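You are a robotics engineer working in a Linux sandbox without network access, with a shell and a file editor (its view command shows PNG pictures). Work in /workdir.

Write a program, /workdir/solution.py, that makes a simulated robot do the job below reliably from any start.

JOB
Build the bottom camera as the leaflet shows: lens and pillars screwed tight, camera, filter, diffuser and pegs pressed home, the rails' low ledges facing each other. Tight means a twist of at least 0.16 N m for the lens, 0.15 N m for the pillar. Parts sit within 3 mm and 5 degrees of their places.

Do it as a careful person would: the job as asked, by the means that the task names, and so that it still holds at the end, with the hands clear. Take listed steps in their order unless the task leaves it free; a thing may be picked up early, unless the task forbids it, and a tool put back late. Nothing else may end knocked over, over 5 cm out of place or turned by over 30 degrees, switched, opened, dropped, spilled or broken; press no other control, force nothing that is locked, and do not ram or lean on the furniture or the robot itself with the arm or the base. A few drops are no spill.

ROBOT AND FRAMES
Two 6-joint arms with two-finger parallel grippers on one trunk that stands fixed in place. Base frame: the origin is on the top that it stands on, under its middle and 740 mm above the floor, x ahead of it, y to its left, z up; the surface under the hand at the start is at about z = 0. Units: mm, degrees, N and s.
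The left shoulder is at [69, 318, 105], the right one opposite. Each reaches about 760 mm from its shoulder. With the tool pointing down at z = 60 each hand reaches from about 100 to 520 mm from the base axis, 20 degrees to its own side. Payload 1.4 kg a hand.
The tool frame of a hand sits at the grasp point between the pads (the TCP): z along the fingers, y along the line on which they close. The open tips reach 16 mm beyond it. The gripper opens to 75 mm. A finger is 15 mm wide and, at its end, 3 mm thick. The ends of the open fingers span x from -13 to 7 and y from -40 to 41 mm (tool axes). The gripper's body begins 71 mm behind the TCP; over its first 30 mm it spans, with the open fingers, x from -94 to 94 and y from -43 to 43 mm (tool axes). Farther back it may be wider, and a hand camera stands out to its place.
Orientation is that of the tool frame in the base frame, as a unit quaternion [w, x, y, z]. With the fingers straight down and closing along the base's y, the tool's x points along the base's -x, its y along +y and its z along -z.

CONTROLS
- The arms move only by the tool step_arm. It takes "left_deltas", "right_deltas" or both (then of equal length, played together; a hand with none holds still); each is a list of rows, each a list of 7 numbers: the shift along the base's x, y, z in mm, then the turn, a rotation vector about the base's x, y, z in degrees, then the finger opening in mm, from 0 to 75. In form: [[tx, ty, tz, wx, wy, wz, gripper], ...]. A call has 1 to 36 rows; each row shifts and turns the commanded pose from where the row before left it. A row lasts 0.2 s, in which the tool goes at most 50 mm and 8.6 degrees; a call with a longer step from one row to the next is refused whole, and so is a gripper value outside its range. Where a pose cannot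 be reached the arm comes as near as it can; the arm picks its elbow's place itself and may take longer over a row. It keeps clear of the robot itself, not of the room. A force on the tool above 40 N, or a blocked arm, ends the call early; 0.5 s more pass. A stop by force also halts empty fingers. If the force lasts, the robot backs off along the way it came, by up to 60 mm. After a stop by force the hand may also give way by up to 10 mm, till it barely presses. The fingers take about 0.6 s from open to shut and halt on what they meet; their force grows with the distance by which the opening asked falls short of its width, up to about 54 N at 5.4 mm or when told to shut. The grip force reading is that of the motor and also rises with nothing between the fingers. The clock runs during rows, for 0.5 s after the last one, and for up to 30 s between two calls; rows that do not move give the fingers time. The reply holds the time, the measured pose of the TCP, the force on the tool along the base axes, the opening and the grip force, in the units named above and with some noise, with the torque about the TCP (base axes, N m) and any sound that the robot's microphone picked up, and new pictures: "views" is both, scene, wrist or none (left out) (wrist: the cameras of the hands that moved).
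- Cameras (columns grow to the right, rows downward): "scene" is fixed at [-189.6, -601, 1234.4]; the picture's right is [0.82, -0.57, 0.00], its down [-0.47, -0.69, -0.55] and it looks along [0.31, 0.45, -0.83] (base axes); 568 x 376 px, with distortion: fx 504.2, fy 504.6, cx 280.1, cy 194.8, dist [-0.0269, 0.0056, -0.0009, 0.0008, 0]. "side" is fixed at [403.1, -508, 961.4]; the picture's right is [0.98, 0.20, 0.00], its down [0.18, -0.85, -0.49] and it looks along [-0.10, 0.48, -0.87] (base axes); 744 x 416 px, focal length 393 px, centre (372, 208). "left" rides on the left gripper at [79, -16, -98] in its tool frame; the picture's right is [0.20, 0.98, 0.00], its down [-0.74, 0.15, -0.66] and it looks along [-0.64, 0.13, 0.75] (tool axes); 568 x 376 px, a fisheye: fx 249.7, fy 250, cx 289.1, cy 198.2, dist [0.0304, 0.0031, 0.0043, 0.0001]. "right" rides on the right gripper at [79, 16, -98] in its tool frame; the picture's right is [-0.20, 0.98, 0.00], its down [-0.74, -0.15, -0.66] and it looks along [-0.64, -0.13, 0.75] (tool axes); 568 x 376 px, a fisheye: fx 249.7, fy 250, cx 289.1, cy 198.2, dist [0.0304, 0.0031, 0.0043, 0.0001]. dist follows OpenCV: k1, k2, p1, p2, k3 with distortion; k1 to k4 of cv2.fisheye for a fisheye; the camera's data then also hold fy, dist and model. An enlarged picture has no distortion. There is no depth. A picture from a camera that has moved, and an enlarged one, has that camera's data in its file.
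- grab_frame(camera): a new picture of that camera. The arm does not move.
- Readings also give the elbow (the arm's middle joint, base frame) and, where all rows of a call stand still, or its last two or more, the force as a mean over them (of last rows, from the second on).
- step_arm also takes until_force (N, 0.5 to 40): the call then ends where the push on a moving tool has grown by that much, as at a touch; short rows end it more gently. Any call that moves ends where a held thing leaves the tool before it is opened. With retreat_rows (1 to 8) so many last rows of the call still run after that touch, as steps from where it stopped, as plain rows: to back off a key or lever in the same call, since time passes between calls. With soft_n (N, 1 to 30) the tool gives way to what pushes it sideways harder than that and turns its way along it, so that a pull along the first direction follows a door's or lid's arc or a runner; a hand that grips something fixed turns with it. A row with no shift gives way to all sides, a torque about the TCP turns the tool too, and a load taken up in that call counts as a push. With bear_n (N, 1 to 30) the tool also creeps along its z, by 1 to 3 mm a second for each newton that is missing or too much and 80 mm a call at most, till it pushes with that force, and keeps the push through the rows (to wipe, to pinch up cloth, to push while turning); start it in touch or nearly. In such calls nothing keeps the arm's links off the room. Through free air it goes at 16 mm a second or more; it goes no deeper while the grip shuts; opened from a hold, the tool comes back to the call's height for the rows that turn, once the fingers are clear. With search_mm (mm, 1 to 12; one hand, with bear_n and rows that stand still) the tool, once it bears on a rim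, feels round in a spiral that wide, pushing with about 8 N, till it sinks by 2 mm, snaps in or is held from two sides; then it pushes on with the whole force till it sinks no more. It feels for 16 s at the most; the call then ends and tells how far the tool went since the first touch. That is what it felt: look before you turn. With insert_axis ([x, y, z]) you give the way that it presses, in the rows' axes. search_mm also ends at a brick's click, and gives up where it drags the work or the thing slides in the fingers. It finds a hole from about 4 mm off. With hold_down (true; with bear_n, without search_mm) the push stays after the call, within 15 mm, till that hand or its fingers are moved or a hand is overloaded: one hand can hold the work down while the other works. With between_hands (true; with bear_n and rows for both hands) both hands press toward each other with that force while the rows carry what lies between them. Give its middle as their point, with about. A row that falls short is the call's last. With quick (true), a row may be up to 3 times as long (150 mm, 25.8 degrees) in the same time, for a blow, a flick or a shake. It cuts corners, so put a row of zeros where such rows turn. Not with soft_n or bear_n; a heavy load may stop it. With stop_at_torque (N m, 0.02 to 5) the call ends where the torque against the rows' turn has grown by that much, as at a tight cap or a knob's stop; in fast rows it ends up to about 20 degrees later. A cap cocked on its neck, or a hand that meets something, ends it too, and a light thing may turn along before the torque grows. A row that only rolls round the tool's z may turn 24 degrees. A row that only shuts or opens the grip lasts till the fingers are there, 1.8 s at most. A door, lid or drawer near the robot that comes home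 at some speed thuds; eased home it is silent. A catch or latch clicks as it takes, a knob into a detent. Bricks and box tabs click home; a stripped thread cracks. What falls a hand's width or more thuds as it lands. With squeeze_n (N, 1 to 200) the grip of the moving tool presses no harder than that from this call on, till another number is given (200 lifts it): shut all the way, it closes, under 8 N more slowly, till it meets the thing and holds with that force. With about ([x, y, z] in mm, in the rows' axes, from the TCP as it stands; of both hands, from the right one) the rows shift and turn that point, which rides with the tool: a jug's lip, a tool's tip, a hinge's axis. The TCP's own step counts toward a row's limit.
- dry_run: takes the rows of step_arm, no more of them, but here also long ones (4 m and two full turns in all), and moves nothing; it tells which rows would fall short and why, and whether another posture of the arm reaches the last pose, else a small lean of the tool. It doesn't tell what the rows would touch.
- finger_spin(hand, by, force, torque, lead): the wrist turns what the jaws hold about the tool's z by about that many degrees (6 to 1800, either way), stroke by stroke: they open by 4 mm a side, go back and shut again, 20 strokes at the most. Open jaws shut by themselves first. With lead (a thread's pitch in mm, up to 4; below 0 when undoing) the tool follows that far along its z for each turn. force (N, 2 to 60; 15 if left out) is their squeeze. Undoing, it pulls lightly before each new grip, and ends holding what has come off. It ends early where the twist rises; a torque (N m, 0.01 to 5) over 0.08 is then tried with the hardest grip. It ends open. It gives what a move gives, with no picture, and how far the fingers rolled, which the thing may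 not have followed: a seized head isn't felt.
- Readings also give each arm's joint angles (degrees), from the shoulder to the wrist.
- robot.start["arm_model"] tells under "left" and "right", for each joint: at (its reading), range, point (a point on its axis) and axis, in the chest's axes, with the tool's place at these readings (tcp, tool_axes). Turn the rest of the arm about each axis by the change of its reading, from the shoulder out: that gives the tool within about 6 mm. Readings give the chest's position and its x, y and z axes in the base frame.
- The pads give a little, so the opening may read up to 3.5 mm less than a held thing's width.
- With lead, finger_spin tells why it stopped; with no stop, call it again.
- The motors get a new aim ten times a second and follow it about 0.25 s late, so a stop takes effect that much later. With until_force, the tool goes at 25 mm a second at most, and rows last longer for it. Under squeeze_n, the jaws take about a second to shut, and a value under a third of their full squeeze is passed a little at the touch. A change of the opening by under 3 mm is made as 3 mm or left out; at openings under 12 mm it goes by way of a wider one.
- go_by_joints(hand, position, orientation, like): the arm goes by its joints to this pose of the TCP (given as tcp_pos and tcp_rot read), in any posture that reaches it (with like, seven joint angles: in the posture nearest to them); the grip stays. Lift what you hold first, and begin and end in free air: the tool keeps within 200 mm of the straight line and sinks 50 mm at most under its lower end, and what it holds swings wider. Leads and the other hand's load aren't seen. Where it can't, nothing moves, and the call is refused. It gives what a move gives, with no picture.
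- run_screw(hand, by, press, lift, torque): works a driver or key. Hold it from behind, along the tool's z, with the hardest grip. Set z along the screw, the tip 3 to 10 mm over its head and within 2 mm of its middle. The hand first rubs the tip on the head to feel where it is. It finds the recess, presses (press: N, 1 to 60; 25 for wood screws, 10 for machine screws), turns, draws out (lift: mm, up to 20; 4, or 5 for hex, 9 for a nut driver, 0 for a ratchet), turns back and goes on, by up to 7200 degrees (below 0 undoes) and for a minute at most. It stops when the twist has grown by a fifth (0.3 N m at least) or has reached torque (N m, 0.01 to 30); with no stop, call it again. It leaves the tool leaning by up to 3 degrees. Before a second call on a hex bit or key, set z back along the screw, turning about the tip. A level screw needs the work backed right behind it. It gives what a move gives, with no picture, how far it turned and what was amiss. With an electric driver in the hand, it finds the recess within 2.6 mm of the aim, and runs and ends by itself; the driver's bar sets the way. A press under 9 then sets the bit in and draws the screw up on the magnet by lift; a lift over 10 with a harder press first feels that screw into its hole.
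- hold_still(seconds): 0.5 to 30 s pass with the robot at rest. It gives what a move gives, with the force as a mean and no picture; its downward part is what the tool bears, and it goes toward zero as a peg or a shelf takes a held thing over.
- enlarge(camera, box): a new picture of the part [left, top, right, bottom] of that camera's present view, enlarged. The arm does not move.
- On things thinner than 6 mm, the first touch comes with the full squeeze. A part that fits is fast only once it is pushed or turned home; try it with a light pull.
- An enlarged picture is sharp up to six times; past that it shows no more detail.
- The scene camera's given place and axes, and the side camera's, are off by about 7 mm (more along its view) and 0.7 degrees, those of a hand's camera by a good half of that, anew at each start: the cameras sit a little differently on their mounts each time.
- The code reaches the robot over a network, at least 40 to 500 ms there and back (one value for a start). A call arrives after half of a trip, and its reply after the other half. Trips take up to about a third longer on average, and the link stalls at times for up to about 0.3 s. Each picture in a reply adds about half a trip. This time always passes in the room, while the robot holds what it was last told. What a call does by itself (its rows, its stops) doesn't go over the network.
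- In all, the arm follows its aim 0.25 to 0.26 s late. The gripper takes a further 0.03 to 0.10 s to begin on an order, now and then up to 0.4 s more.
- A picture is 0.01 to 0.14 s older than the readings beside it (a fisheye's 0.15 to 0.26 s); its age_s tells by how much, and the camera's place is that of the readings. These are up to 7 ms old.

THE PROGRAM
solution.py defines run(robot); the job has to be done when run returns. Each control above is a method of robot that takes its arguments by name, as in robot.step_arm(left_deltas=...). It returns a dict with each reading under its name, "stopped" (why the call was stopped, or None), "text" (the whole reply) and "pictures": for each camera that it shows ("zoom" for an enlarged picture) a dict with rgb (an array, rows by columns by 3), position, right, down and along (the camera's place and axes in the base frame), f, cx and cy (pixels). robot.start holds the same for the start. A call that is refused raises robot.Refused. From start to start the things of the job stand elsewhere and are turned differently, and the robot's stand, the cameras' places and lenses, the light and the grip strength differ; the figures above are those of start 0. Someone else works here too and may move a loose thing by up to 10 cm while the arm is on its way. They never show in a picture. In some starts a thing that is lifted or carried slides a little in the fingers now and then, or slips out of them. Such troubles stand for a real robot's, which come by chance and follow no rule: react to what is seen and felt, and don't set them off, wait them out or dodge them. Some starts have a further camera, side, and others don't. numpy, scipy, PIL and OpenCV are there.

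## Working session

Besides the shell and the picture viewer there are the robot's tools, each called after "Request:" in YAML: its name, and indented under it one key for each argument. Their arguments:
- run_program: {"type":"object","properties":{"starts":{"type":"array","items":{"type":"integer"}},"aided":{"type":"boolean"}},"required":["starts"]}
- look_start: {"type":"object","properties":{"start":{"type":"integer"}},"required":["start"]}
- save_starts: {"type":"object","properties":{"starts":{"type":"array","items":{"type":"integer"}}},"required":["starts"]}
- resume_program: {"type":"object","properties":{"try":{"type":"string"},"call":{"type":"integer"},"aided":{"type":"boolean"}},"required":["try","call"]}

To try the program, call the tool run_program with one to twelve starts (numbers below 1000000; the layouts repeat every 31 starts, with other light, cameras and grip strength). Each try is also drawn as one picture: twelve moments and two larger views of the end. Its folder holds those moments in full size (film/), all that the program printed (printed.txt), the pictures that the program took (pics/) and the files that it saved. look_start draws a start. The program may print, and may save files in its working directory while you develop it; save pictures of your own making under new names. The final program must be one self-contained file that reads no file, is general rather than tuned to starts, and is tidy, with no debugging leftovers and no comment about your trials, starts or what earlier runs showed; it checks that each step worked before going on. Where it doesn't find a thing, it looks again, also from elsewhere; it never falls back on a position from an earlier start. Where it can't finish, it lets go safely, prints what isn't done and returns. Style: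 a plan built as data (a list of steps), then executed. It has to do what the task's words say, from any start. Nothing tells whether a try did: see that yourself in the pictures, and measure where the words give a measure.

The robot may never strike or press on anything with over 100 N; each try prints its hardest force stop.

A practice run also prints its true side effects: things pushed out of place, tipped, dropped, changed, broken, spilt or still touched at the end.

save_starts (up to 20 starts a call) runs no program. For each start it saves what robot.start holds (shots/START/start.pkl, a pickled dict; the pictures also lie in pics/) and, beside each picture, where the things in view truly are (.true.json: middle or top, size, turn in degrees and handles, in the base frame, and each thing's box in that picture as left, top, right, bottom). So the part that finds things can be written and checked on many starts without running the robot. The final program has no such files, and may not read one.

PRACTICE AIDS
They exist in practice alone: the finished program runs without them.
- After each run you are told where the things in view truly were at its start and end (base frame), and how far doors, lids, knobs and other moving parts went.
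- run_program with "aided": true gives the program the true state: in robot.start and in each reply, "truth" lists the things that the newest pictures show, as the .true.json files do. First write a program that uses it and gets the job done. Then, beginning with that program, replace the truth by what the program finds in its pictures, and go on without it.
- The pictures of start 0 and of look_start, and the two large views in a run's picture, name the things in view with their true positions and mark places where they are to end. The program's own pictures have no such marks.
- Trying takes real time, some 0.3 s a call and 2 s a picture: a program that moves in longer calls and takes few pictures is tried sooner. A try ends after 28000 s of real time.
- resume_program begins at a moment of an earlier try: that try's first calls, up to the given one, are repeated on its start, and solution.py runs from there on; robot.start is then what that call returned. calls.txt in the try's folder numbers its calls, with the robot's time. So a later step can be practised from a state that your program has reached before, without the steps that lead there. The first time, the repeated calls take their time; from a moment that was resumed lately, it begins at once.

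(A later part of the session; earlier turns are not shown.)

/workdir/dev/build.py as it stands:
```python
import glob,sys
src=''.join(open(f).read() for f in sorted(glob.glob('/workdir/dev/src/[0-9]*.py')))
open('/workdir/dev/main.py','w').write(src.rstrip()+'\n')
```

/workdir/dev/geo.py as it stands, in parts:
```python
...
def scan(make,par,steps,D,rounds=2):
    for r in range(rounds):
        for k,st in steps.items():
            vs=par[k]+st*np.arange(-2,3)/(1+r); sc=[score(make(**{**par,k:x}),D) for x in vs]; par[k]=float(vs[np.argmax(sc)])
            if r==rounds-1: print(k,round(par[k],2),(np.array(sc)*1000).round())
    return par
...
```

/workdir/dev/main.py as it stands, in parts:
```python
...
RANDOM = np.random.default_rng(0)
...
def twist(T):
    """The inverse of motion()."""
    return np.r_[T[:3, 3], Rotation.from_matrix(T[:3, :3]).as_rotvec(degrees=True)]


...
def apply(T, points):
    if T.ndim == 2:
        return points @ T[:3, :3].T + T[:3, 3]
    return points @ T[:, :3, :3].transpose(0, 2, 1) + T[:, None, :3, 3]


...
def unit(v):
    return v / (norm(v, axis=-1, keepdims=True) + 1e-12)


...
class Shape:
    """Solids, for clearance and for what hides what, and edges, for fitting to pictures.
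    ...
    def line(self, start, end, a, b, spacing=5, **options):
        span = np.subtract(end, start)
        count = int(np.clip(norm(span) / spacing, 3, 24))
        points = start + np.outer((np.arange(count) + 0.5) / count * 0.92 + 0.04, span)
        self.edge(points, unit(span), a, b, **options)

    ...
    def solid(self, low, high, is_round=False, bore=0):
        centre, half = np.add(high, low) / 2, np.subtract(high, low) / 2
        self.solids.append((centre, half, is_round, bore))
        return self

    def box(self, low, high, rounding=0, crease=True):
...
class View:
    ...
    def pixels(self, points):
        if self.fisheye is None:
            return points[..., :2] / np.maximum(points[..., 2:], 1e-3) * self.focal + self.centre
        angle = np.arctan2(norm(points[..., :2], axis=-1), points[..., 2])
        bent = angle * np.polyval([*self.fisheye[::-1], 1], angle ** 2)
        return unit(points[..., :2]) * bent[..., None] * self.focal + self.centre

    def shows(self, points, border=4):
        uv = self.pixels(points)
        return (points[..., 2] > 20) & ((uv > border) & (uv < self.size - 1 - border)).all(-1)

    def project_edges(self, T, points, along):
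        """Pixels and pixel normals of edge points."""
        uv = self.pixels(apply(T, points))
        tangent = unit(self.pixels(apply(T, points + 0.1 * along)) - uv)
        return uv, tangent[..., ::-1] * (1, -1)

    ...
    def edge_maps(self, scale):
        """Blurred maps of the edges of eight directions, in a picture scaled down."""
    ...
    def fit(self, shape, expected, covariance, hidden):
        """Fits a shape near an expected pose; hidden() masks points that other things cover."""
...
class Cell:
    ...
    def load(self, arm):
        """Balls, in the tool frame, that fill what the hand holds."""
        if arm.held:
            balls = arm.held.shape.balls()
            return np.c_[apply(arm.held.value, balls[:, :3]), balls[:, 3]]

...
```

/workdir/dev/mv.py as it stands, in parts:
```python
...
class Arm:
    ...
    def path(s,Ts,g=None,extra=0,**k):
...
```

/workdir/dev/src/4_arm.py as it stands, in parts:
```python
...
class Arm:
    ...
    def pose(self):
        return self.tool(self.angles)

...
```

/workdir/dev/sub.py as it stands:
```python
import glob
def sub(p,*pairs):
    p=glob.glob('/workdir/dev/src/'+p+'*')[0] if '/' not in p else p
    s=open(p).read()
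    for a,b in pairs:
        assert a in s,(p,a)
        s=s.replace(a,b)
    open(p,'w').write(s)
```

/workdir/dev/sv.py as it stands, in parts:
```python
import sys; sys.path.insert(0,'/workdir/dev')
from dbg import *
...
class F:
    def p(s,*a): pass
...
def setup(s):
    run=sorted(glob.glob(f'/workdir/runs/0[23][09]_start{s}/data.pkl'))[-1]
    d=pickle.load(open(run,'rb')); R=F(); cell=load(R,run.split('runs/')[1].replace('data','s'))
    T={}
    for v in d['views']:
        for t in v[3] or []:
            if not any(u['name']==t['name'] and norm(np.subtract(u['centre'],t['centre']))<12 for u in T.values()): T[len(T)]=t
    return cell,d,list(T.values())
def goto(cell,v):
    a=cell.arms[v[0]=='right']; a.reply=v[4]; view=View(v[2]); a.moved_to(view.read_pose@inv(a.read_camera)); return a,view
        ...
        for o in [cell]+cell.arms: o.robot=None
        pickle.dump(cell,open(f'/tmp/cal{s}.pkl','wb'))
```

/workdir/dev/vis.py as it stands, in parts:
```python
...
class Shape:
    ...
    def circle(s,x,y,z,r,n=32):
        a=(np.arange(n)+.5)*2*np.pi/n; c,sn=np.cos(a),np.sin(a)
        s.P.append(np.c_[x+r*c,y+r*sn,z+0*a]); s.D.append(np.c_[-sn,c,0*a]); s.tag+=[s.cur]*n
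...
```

View /workdir/pics/m.png

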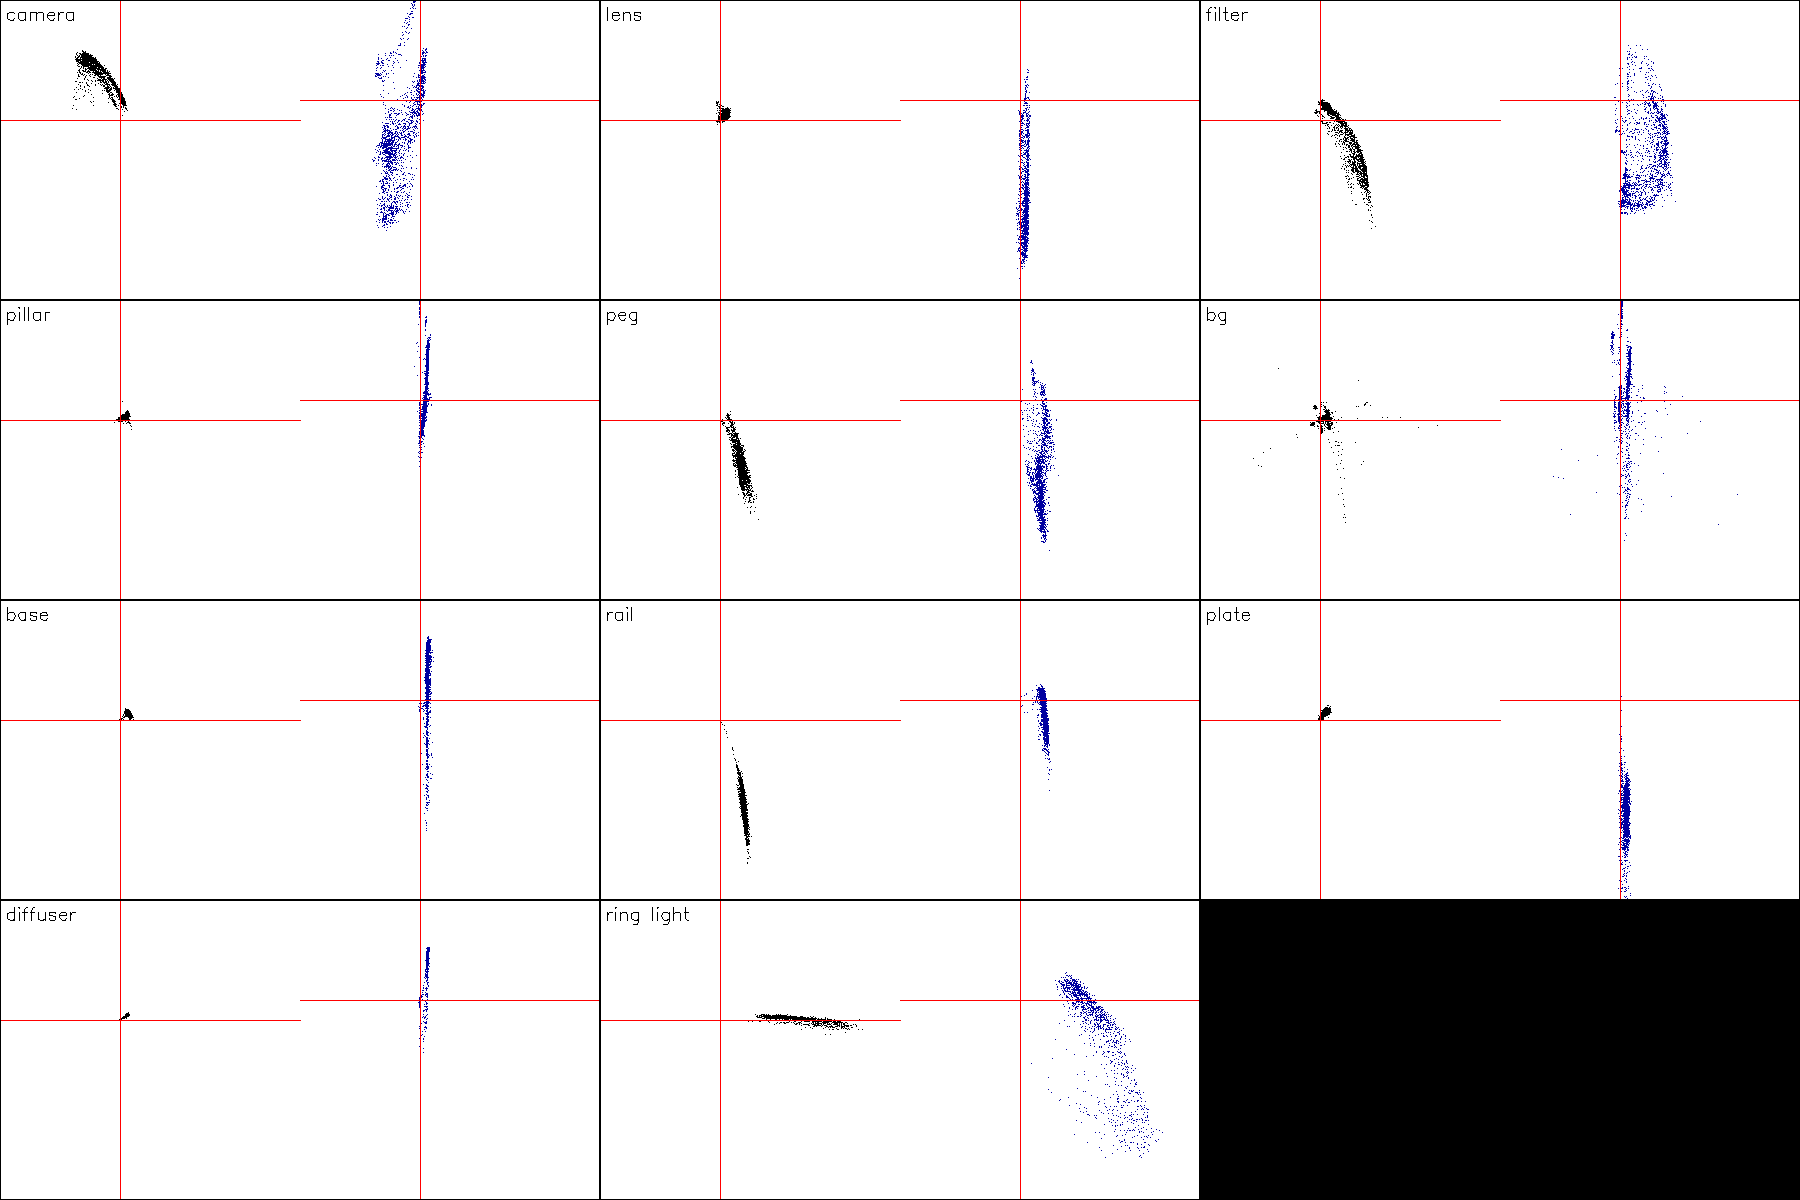

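```bash
cd /workdir; cat > /tmp/t.py <<'EOF'
import sys; sys.path.insert(0,'/workdir/dev')
from sv import *
# leaflet and holder geometry
def leaf(W,H,th):
    s=Shape(); a=np.radians(th); up=np.array([np.sin(a),0,np.cos(a)]); n=np.array([-np.cos(a),0,np.sin(a)])
    P=[(0,-W/2,0),(0,W/2,0),(0,W/2,0)+H*up,(0,-W/2,0)+H*up]; O=[-up,EY,up,-EY]
    for i in range(4): s.line(np.array(P[i],float),np.array(P[(i+1)%4],float),n,O[i],spacing=12)
    s.solid((100,-1,0),(101,1,1)); return s
init={0:(530,205,0),1:(540,200,0),2:(545,285,-8),4:(517,-290,0),5:(555,-190,-3),7:(560,215,0),3:(565,100,0)}
for s in (0,1,4,7,3):
    _,d,T=setup(s); cell=pickle.load(open(f'/tmp/cal{s}.pkl','rb'))
    V=[]
    for v in d['views']:
        a,view=goto(cell,v); V.append((view,inv(a.camera_place.pose),a.camera_place.value,view.edge_maps(.5),view.edge_maps(1)))
    def score(p,k):
        sh=leaf(*p[3:]); T=pose((p[0],p[1],0),(0,0,p[2])); P,A=sh.samples[:,:3],sh.samples[:,3:6]; S=0
        for view,C,M,*maps in V:
            X=apply(C@T,P); ok=view.shows(X)&(unit(X)[:,2]>.45); uv,n=view.project_edges(C@T,P[ok],A[ok]); dr=np.round(np.arctan2(n[:,1],n[:,0])*8/np.pi).astype(int)%8
            u,w=((uv+.5)*(.5,1)[k]).astype(int).T; S+=maps[k][dr,w,u].sum()
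        return S/len(P)
    best=np.array([*init[s],420,297,28.]); 
    for k,sg in ((0,1),(0,.5),(0,.25),(1,.15),(1,.07)):
        C=best+sg*RANDOM.normal(size=(150,6))*(8,8,2,6,8,2.5); C[0]=best; sc=[score(c,k) for c in C]; best=C[np.argmax(sc)]
    print(s,best.round(1),max(sc))
    if s==0:
        ims=[]; sh=leaf(*best[3:]); T=pose((best[0],best[1],0),(0,0,best[2]))
        for view,C,*_ in [V[i] for i in (2,3,9,10)]:
            im=view.rgb[:,:,::-1].copy()
            for u in view.pixels(apply(C@T,sh.samples[:,:3])): cv2.circle(im,tuple(u.astype(int)),1,(0,0,255),-1)
            ims.append(im)
        cv2.imwrite('/workdir/pics/m.png',np.vstack([np.hstack(ims[:2]),np.hstack(ims[2:])]))
EOF
python /tmp/t.py
```

```text
0 [526.8 205.1   1.  423.8 305.8  27.5] 2.773812
1 [537.4 208.5  -1.2 423.4 305.3  28.8] 3.1197531
4 [ 516.2 -286.8    0.9  420.3  304.3   28. ] 2.9253178
7 [565.3 210.2  -2.3 424.6 304.1  29.6] 2.8679733
3 [567.2 104.4  -1.7 423.5 303.8  28.6] 3.182477
```

View /workdir/pics/m.png

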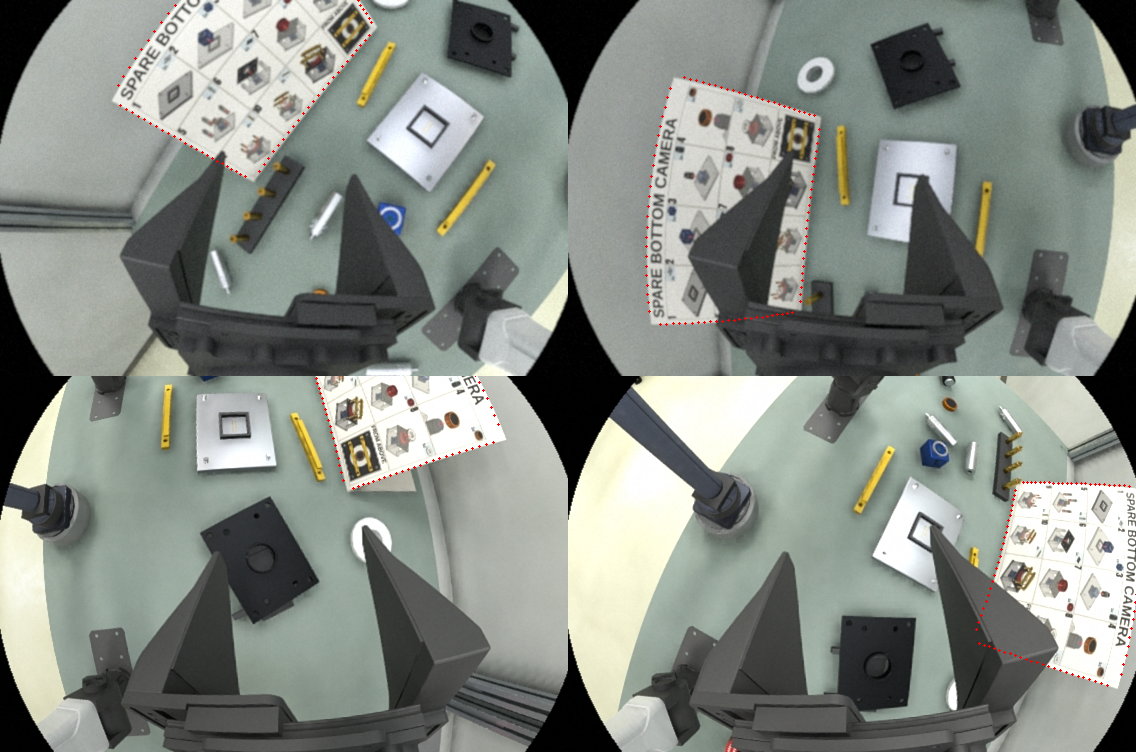

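```bash
cd /workdir/dev; cat > e1.py <<'EOF'
from sub import sub
sub('2_shape',
('''    def balls(self):
        """Rows of centre and radius that roughly fill the shape."""''','''    def scatter(self, count, margin=0):
        """Points within the shape or, with a margin, that far beside it."""
        points = []
        for centre, half, is_round, bore in self.solids:
            inner = RANDOM.uniform(-1, 1, (int(half.prod() / 4) + 1, 3)) * np.maximum(half - 1.5, 0.1)
            radius = norm(inner[:, :2], axis=1)
            points.append(centre + (inner[(radius < half[0] - 1.5) & (radius > bore)] if is_round else inner))
        points = RANDOM.permutation(np.vstack(points))
        return points[:count]

    def balls(self):
        """Rows of centre and radius that roughly fill the shape."""'''),
('''class Obstacles:''','''def holder_shape():
    shape = Shape()
    shape.box((-100, -20, 0), (100, 20, 14), crease=False)
    return shape


def leaflet_shape():
    shape = Shape()
    shape.box((0, -211.5, 0), (2, 211.5, 305), crease=False)
    return shape


class Obstacles:'''))
EOF
python e1.py; cat > /tmp/t.py <<'EOF'
import sys; sys.path.insert(0,'/workdir/dev')
from sv import *
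from geo import *
def hold(L,W,H):
    s=Shape(); s.box((-L,-W,0),(L,W,H),crease=False); return s
D=[]
for s in range(8):
    _,d,T=setup(s); cell=pickle.load(open(f'/tmp/cal{s}.pkl','rb'))
    P=np.array([p.pose[:3,3] for p in cell.parts if p.kind.name=='peg']); u=unit(P[1]-P[0]); 
    if len(P)==3: P=np.vstack([P,2*P[2]-P[1]])
    H=pose(P.mean(0)*(1,1,0),(0,0,np.degrees(np.arctan2(u[1],u[0]))))
    for v in d['views']:
        a,view=goto(cell,v); T=inv(a.camera_place.pose)@H
        if view.shows(T[:3,3],40) and norm(T[:3,3])<520 and view.pixels(T[:3,3])[1]<190:
            f=view.fit(hold(100,20,14),T,np.diag([2,2,.3,.3,.3,1])**2,lambda X:np.zeros(len(X),bool)); print(s,round(f.quality,2),twist(inv(T)@f.pose)); D.append((view,T,inv(a.camera_place.value),''))
print(scan(hold,dict(L=100,W=20,H=14),dict(L=2,W=1.5,H=2),D,3))
EOF
python build.py; python /tmp/t.py
```

```text
0 0.64 [-3.13  3.12  0.12  0.   -0.06 -0.22]
1 0.54 [-2.3  -0.67  0.06  0.    0.05 -0.36]
2 0.58 [-0.04  1.69  0.03 -0.03  0.07  0.66]
2 0.6 [ 0.97 -2.81  0.02  0.    0.06  0.73]
3 0.66 [-1.53 -2.24  0.08  0.01 -0.09 -0.17]
4 0.87 [-1.04  2.67  0.05 -0.01 -0.17  0.36]
4 0.57 [ 0.66  1.39  0.06 -0.03  0.18  0.87]
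4 0.77 [ 0.27  1.15  0.06 -0.01  0.07  0.73]
5 0.81 [-1.77  0.83  0.05 -0.02 -0.07  0.23]
6 0.39 [ 1.78  0.55 -0.   -0.01  0.11 -0.87]
6 0.54 [-1.63 -3.05  0.01  0.01 -0.03  0.63]
6 0.61 [-0.75  0.57  0.04 -0.03  0.05  0.7 ]
6 0.65 [ 0.47  0.41 -0.01  0.01  0.01  0.74]
7 0.67 [-1.38  0.63  0.11  0.01 -0.1   0.58]
7 0.64 [-0.22 -1.7   0.03  0.01  0.06  0.74]
L 101.0 [799. 830. 839. 810. 768.]
W 22.25 [660. 789. 839. 796. 683.]
H 13.33 [832. 840. 839. 831. 815.]
{'L': 101.0, 'W': 22.25, 'H': 13.333333333333334}
```

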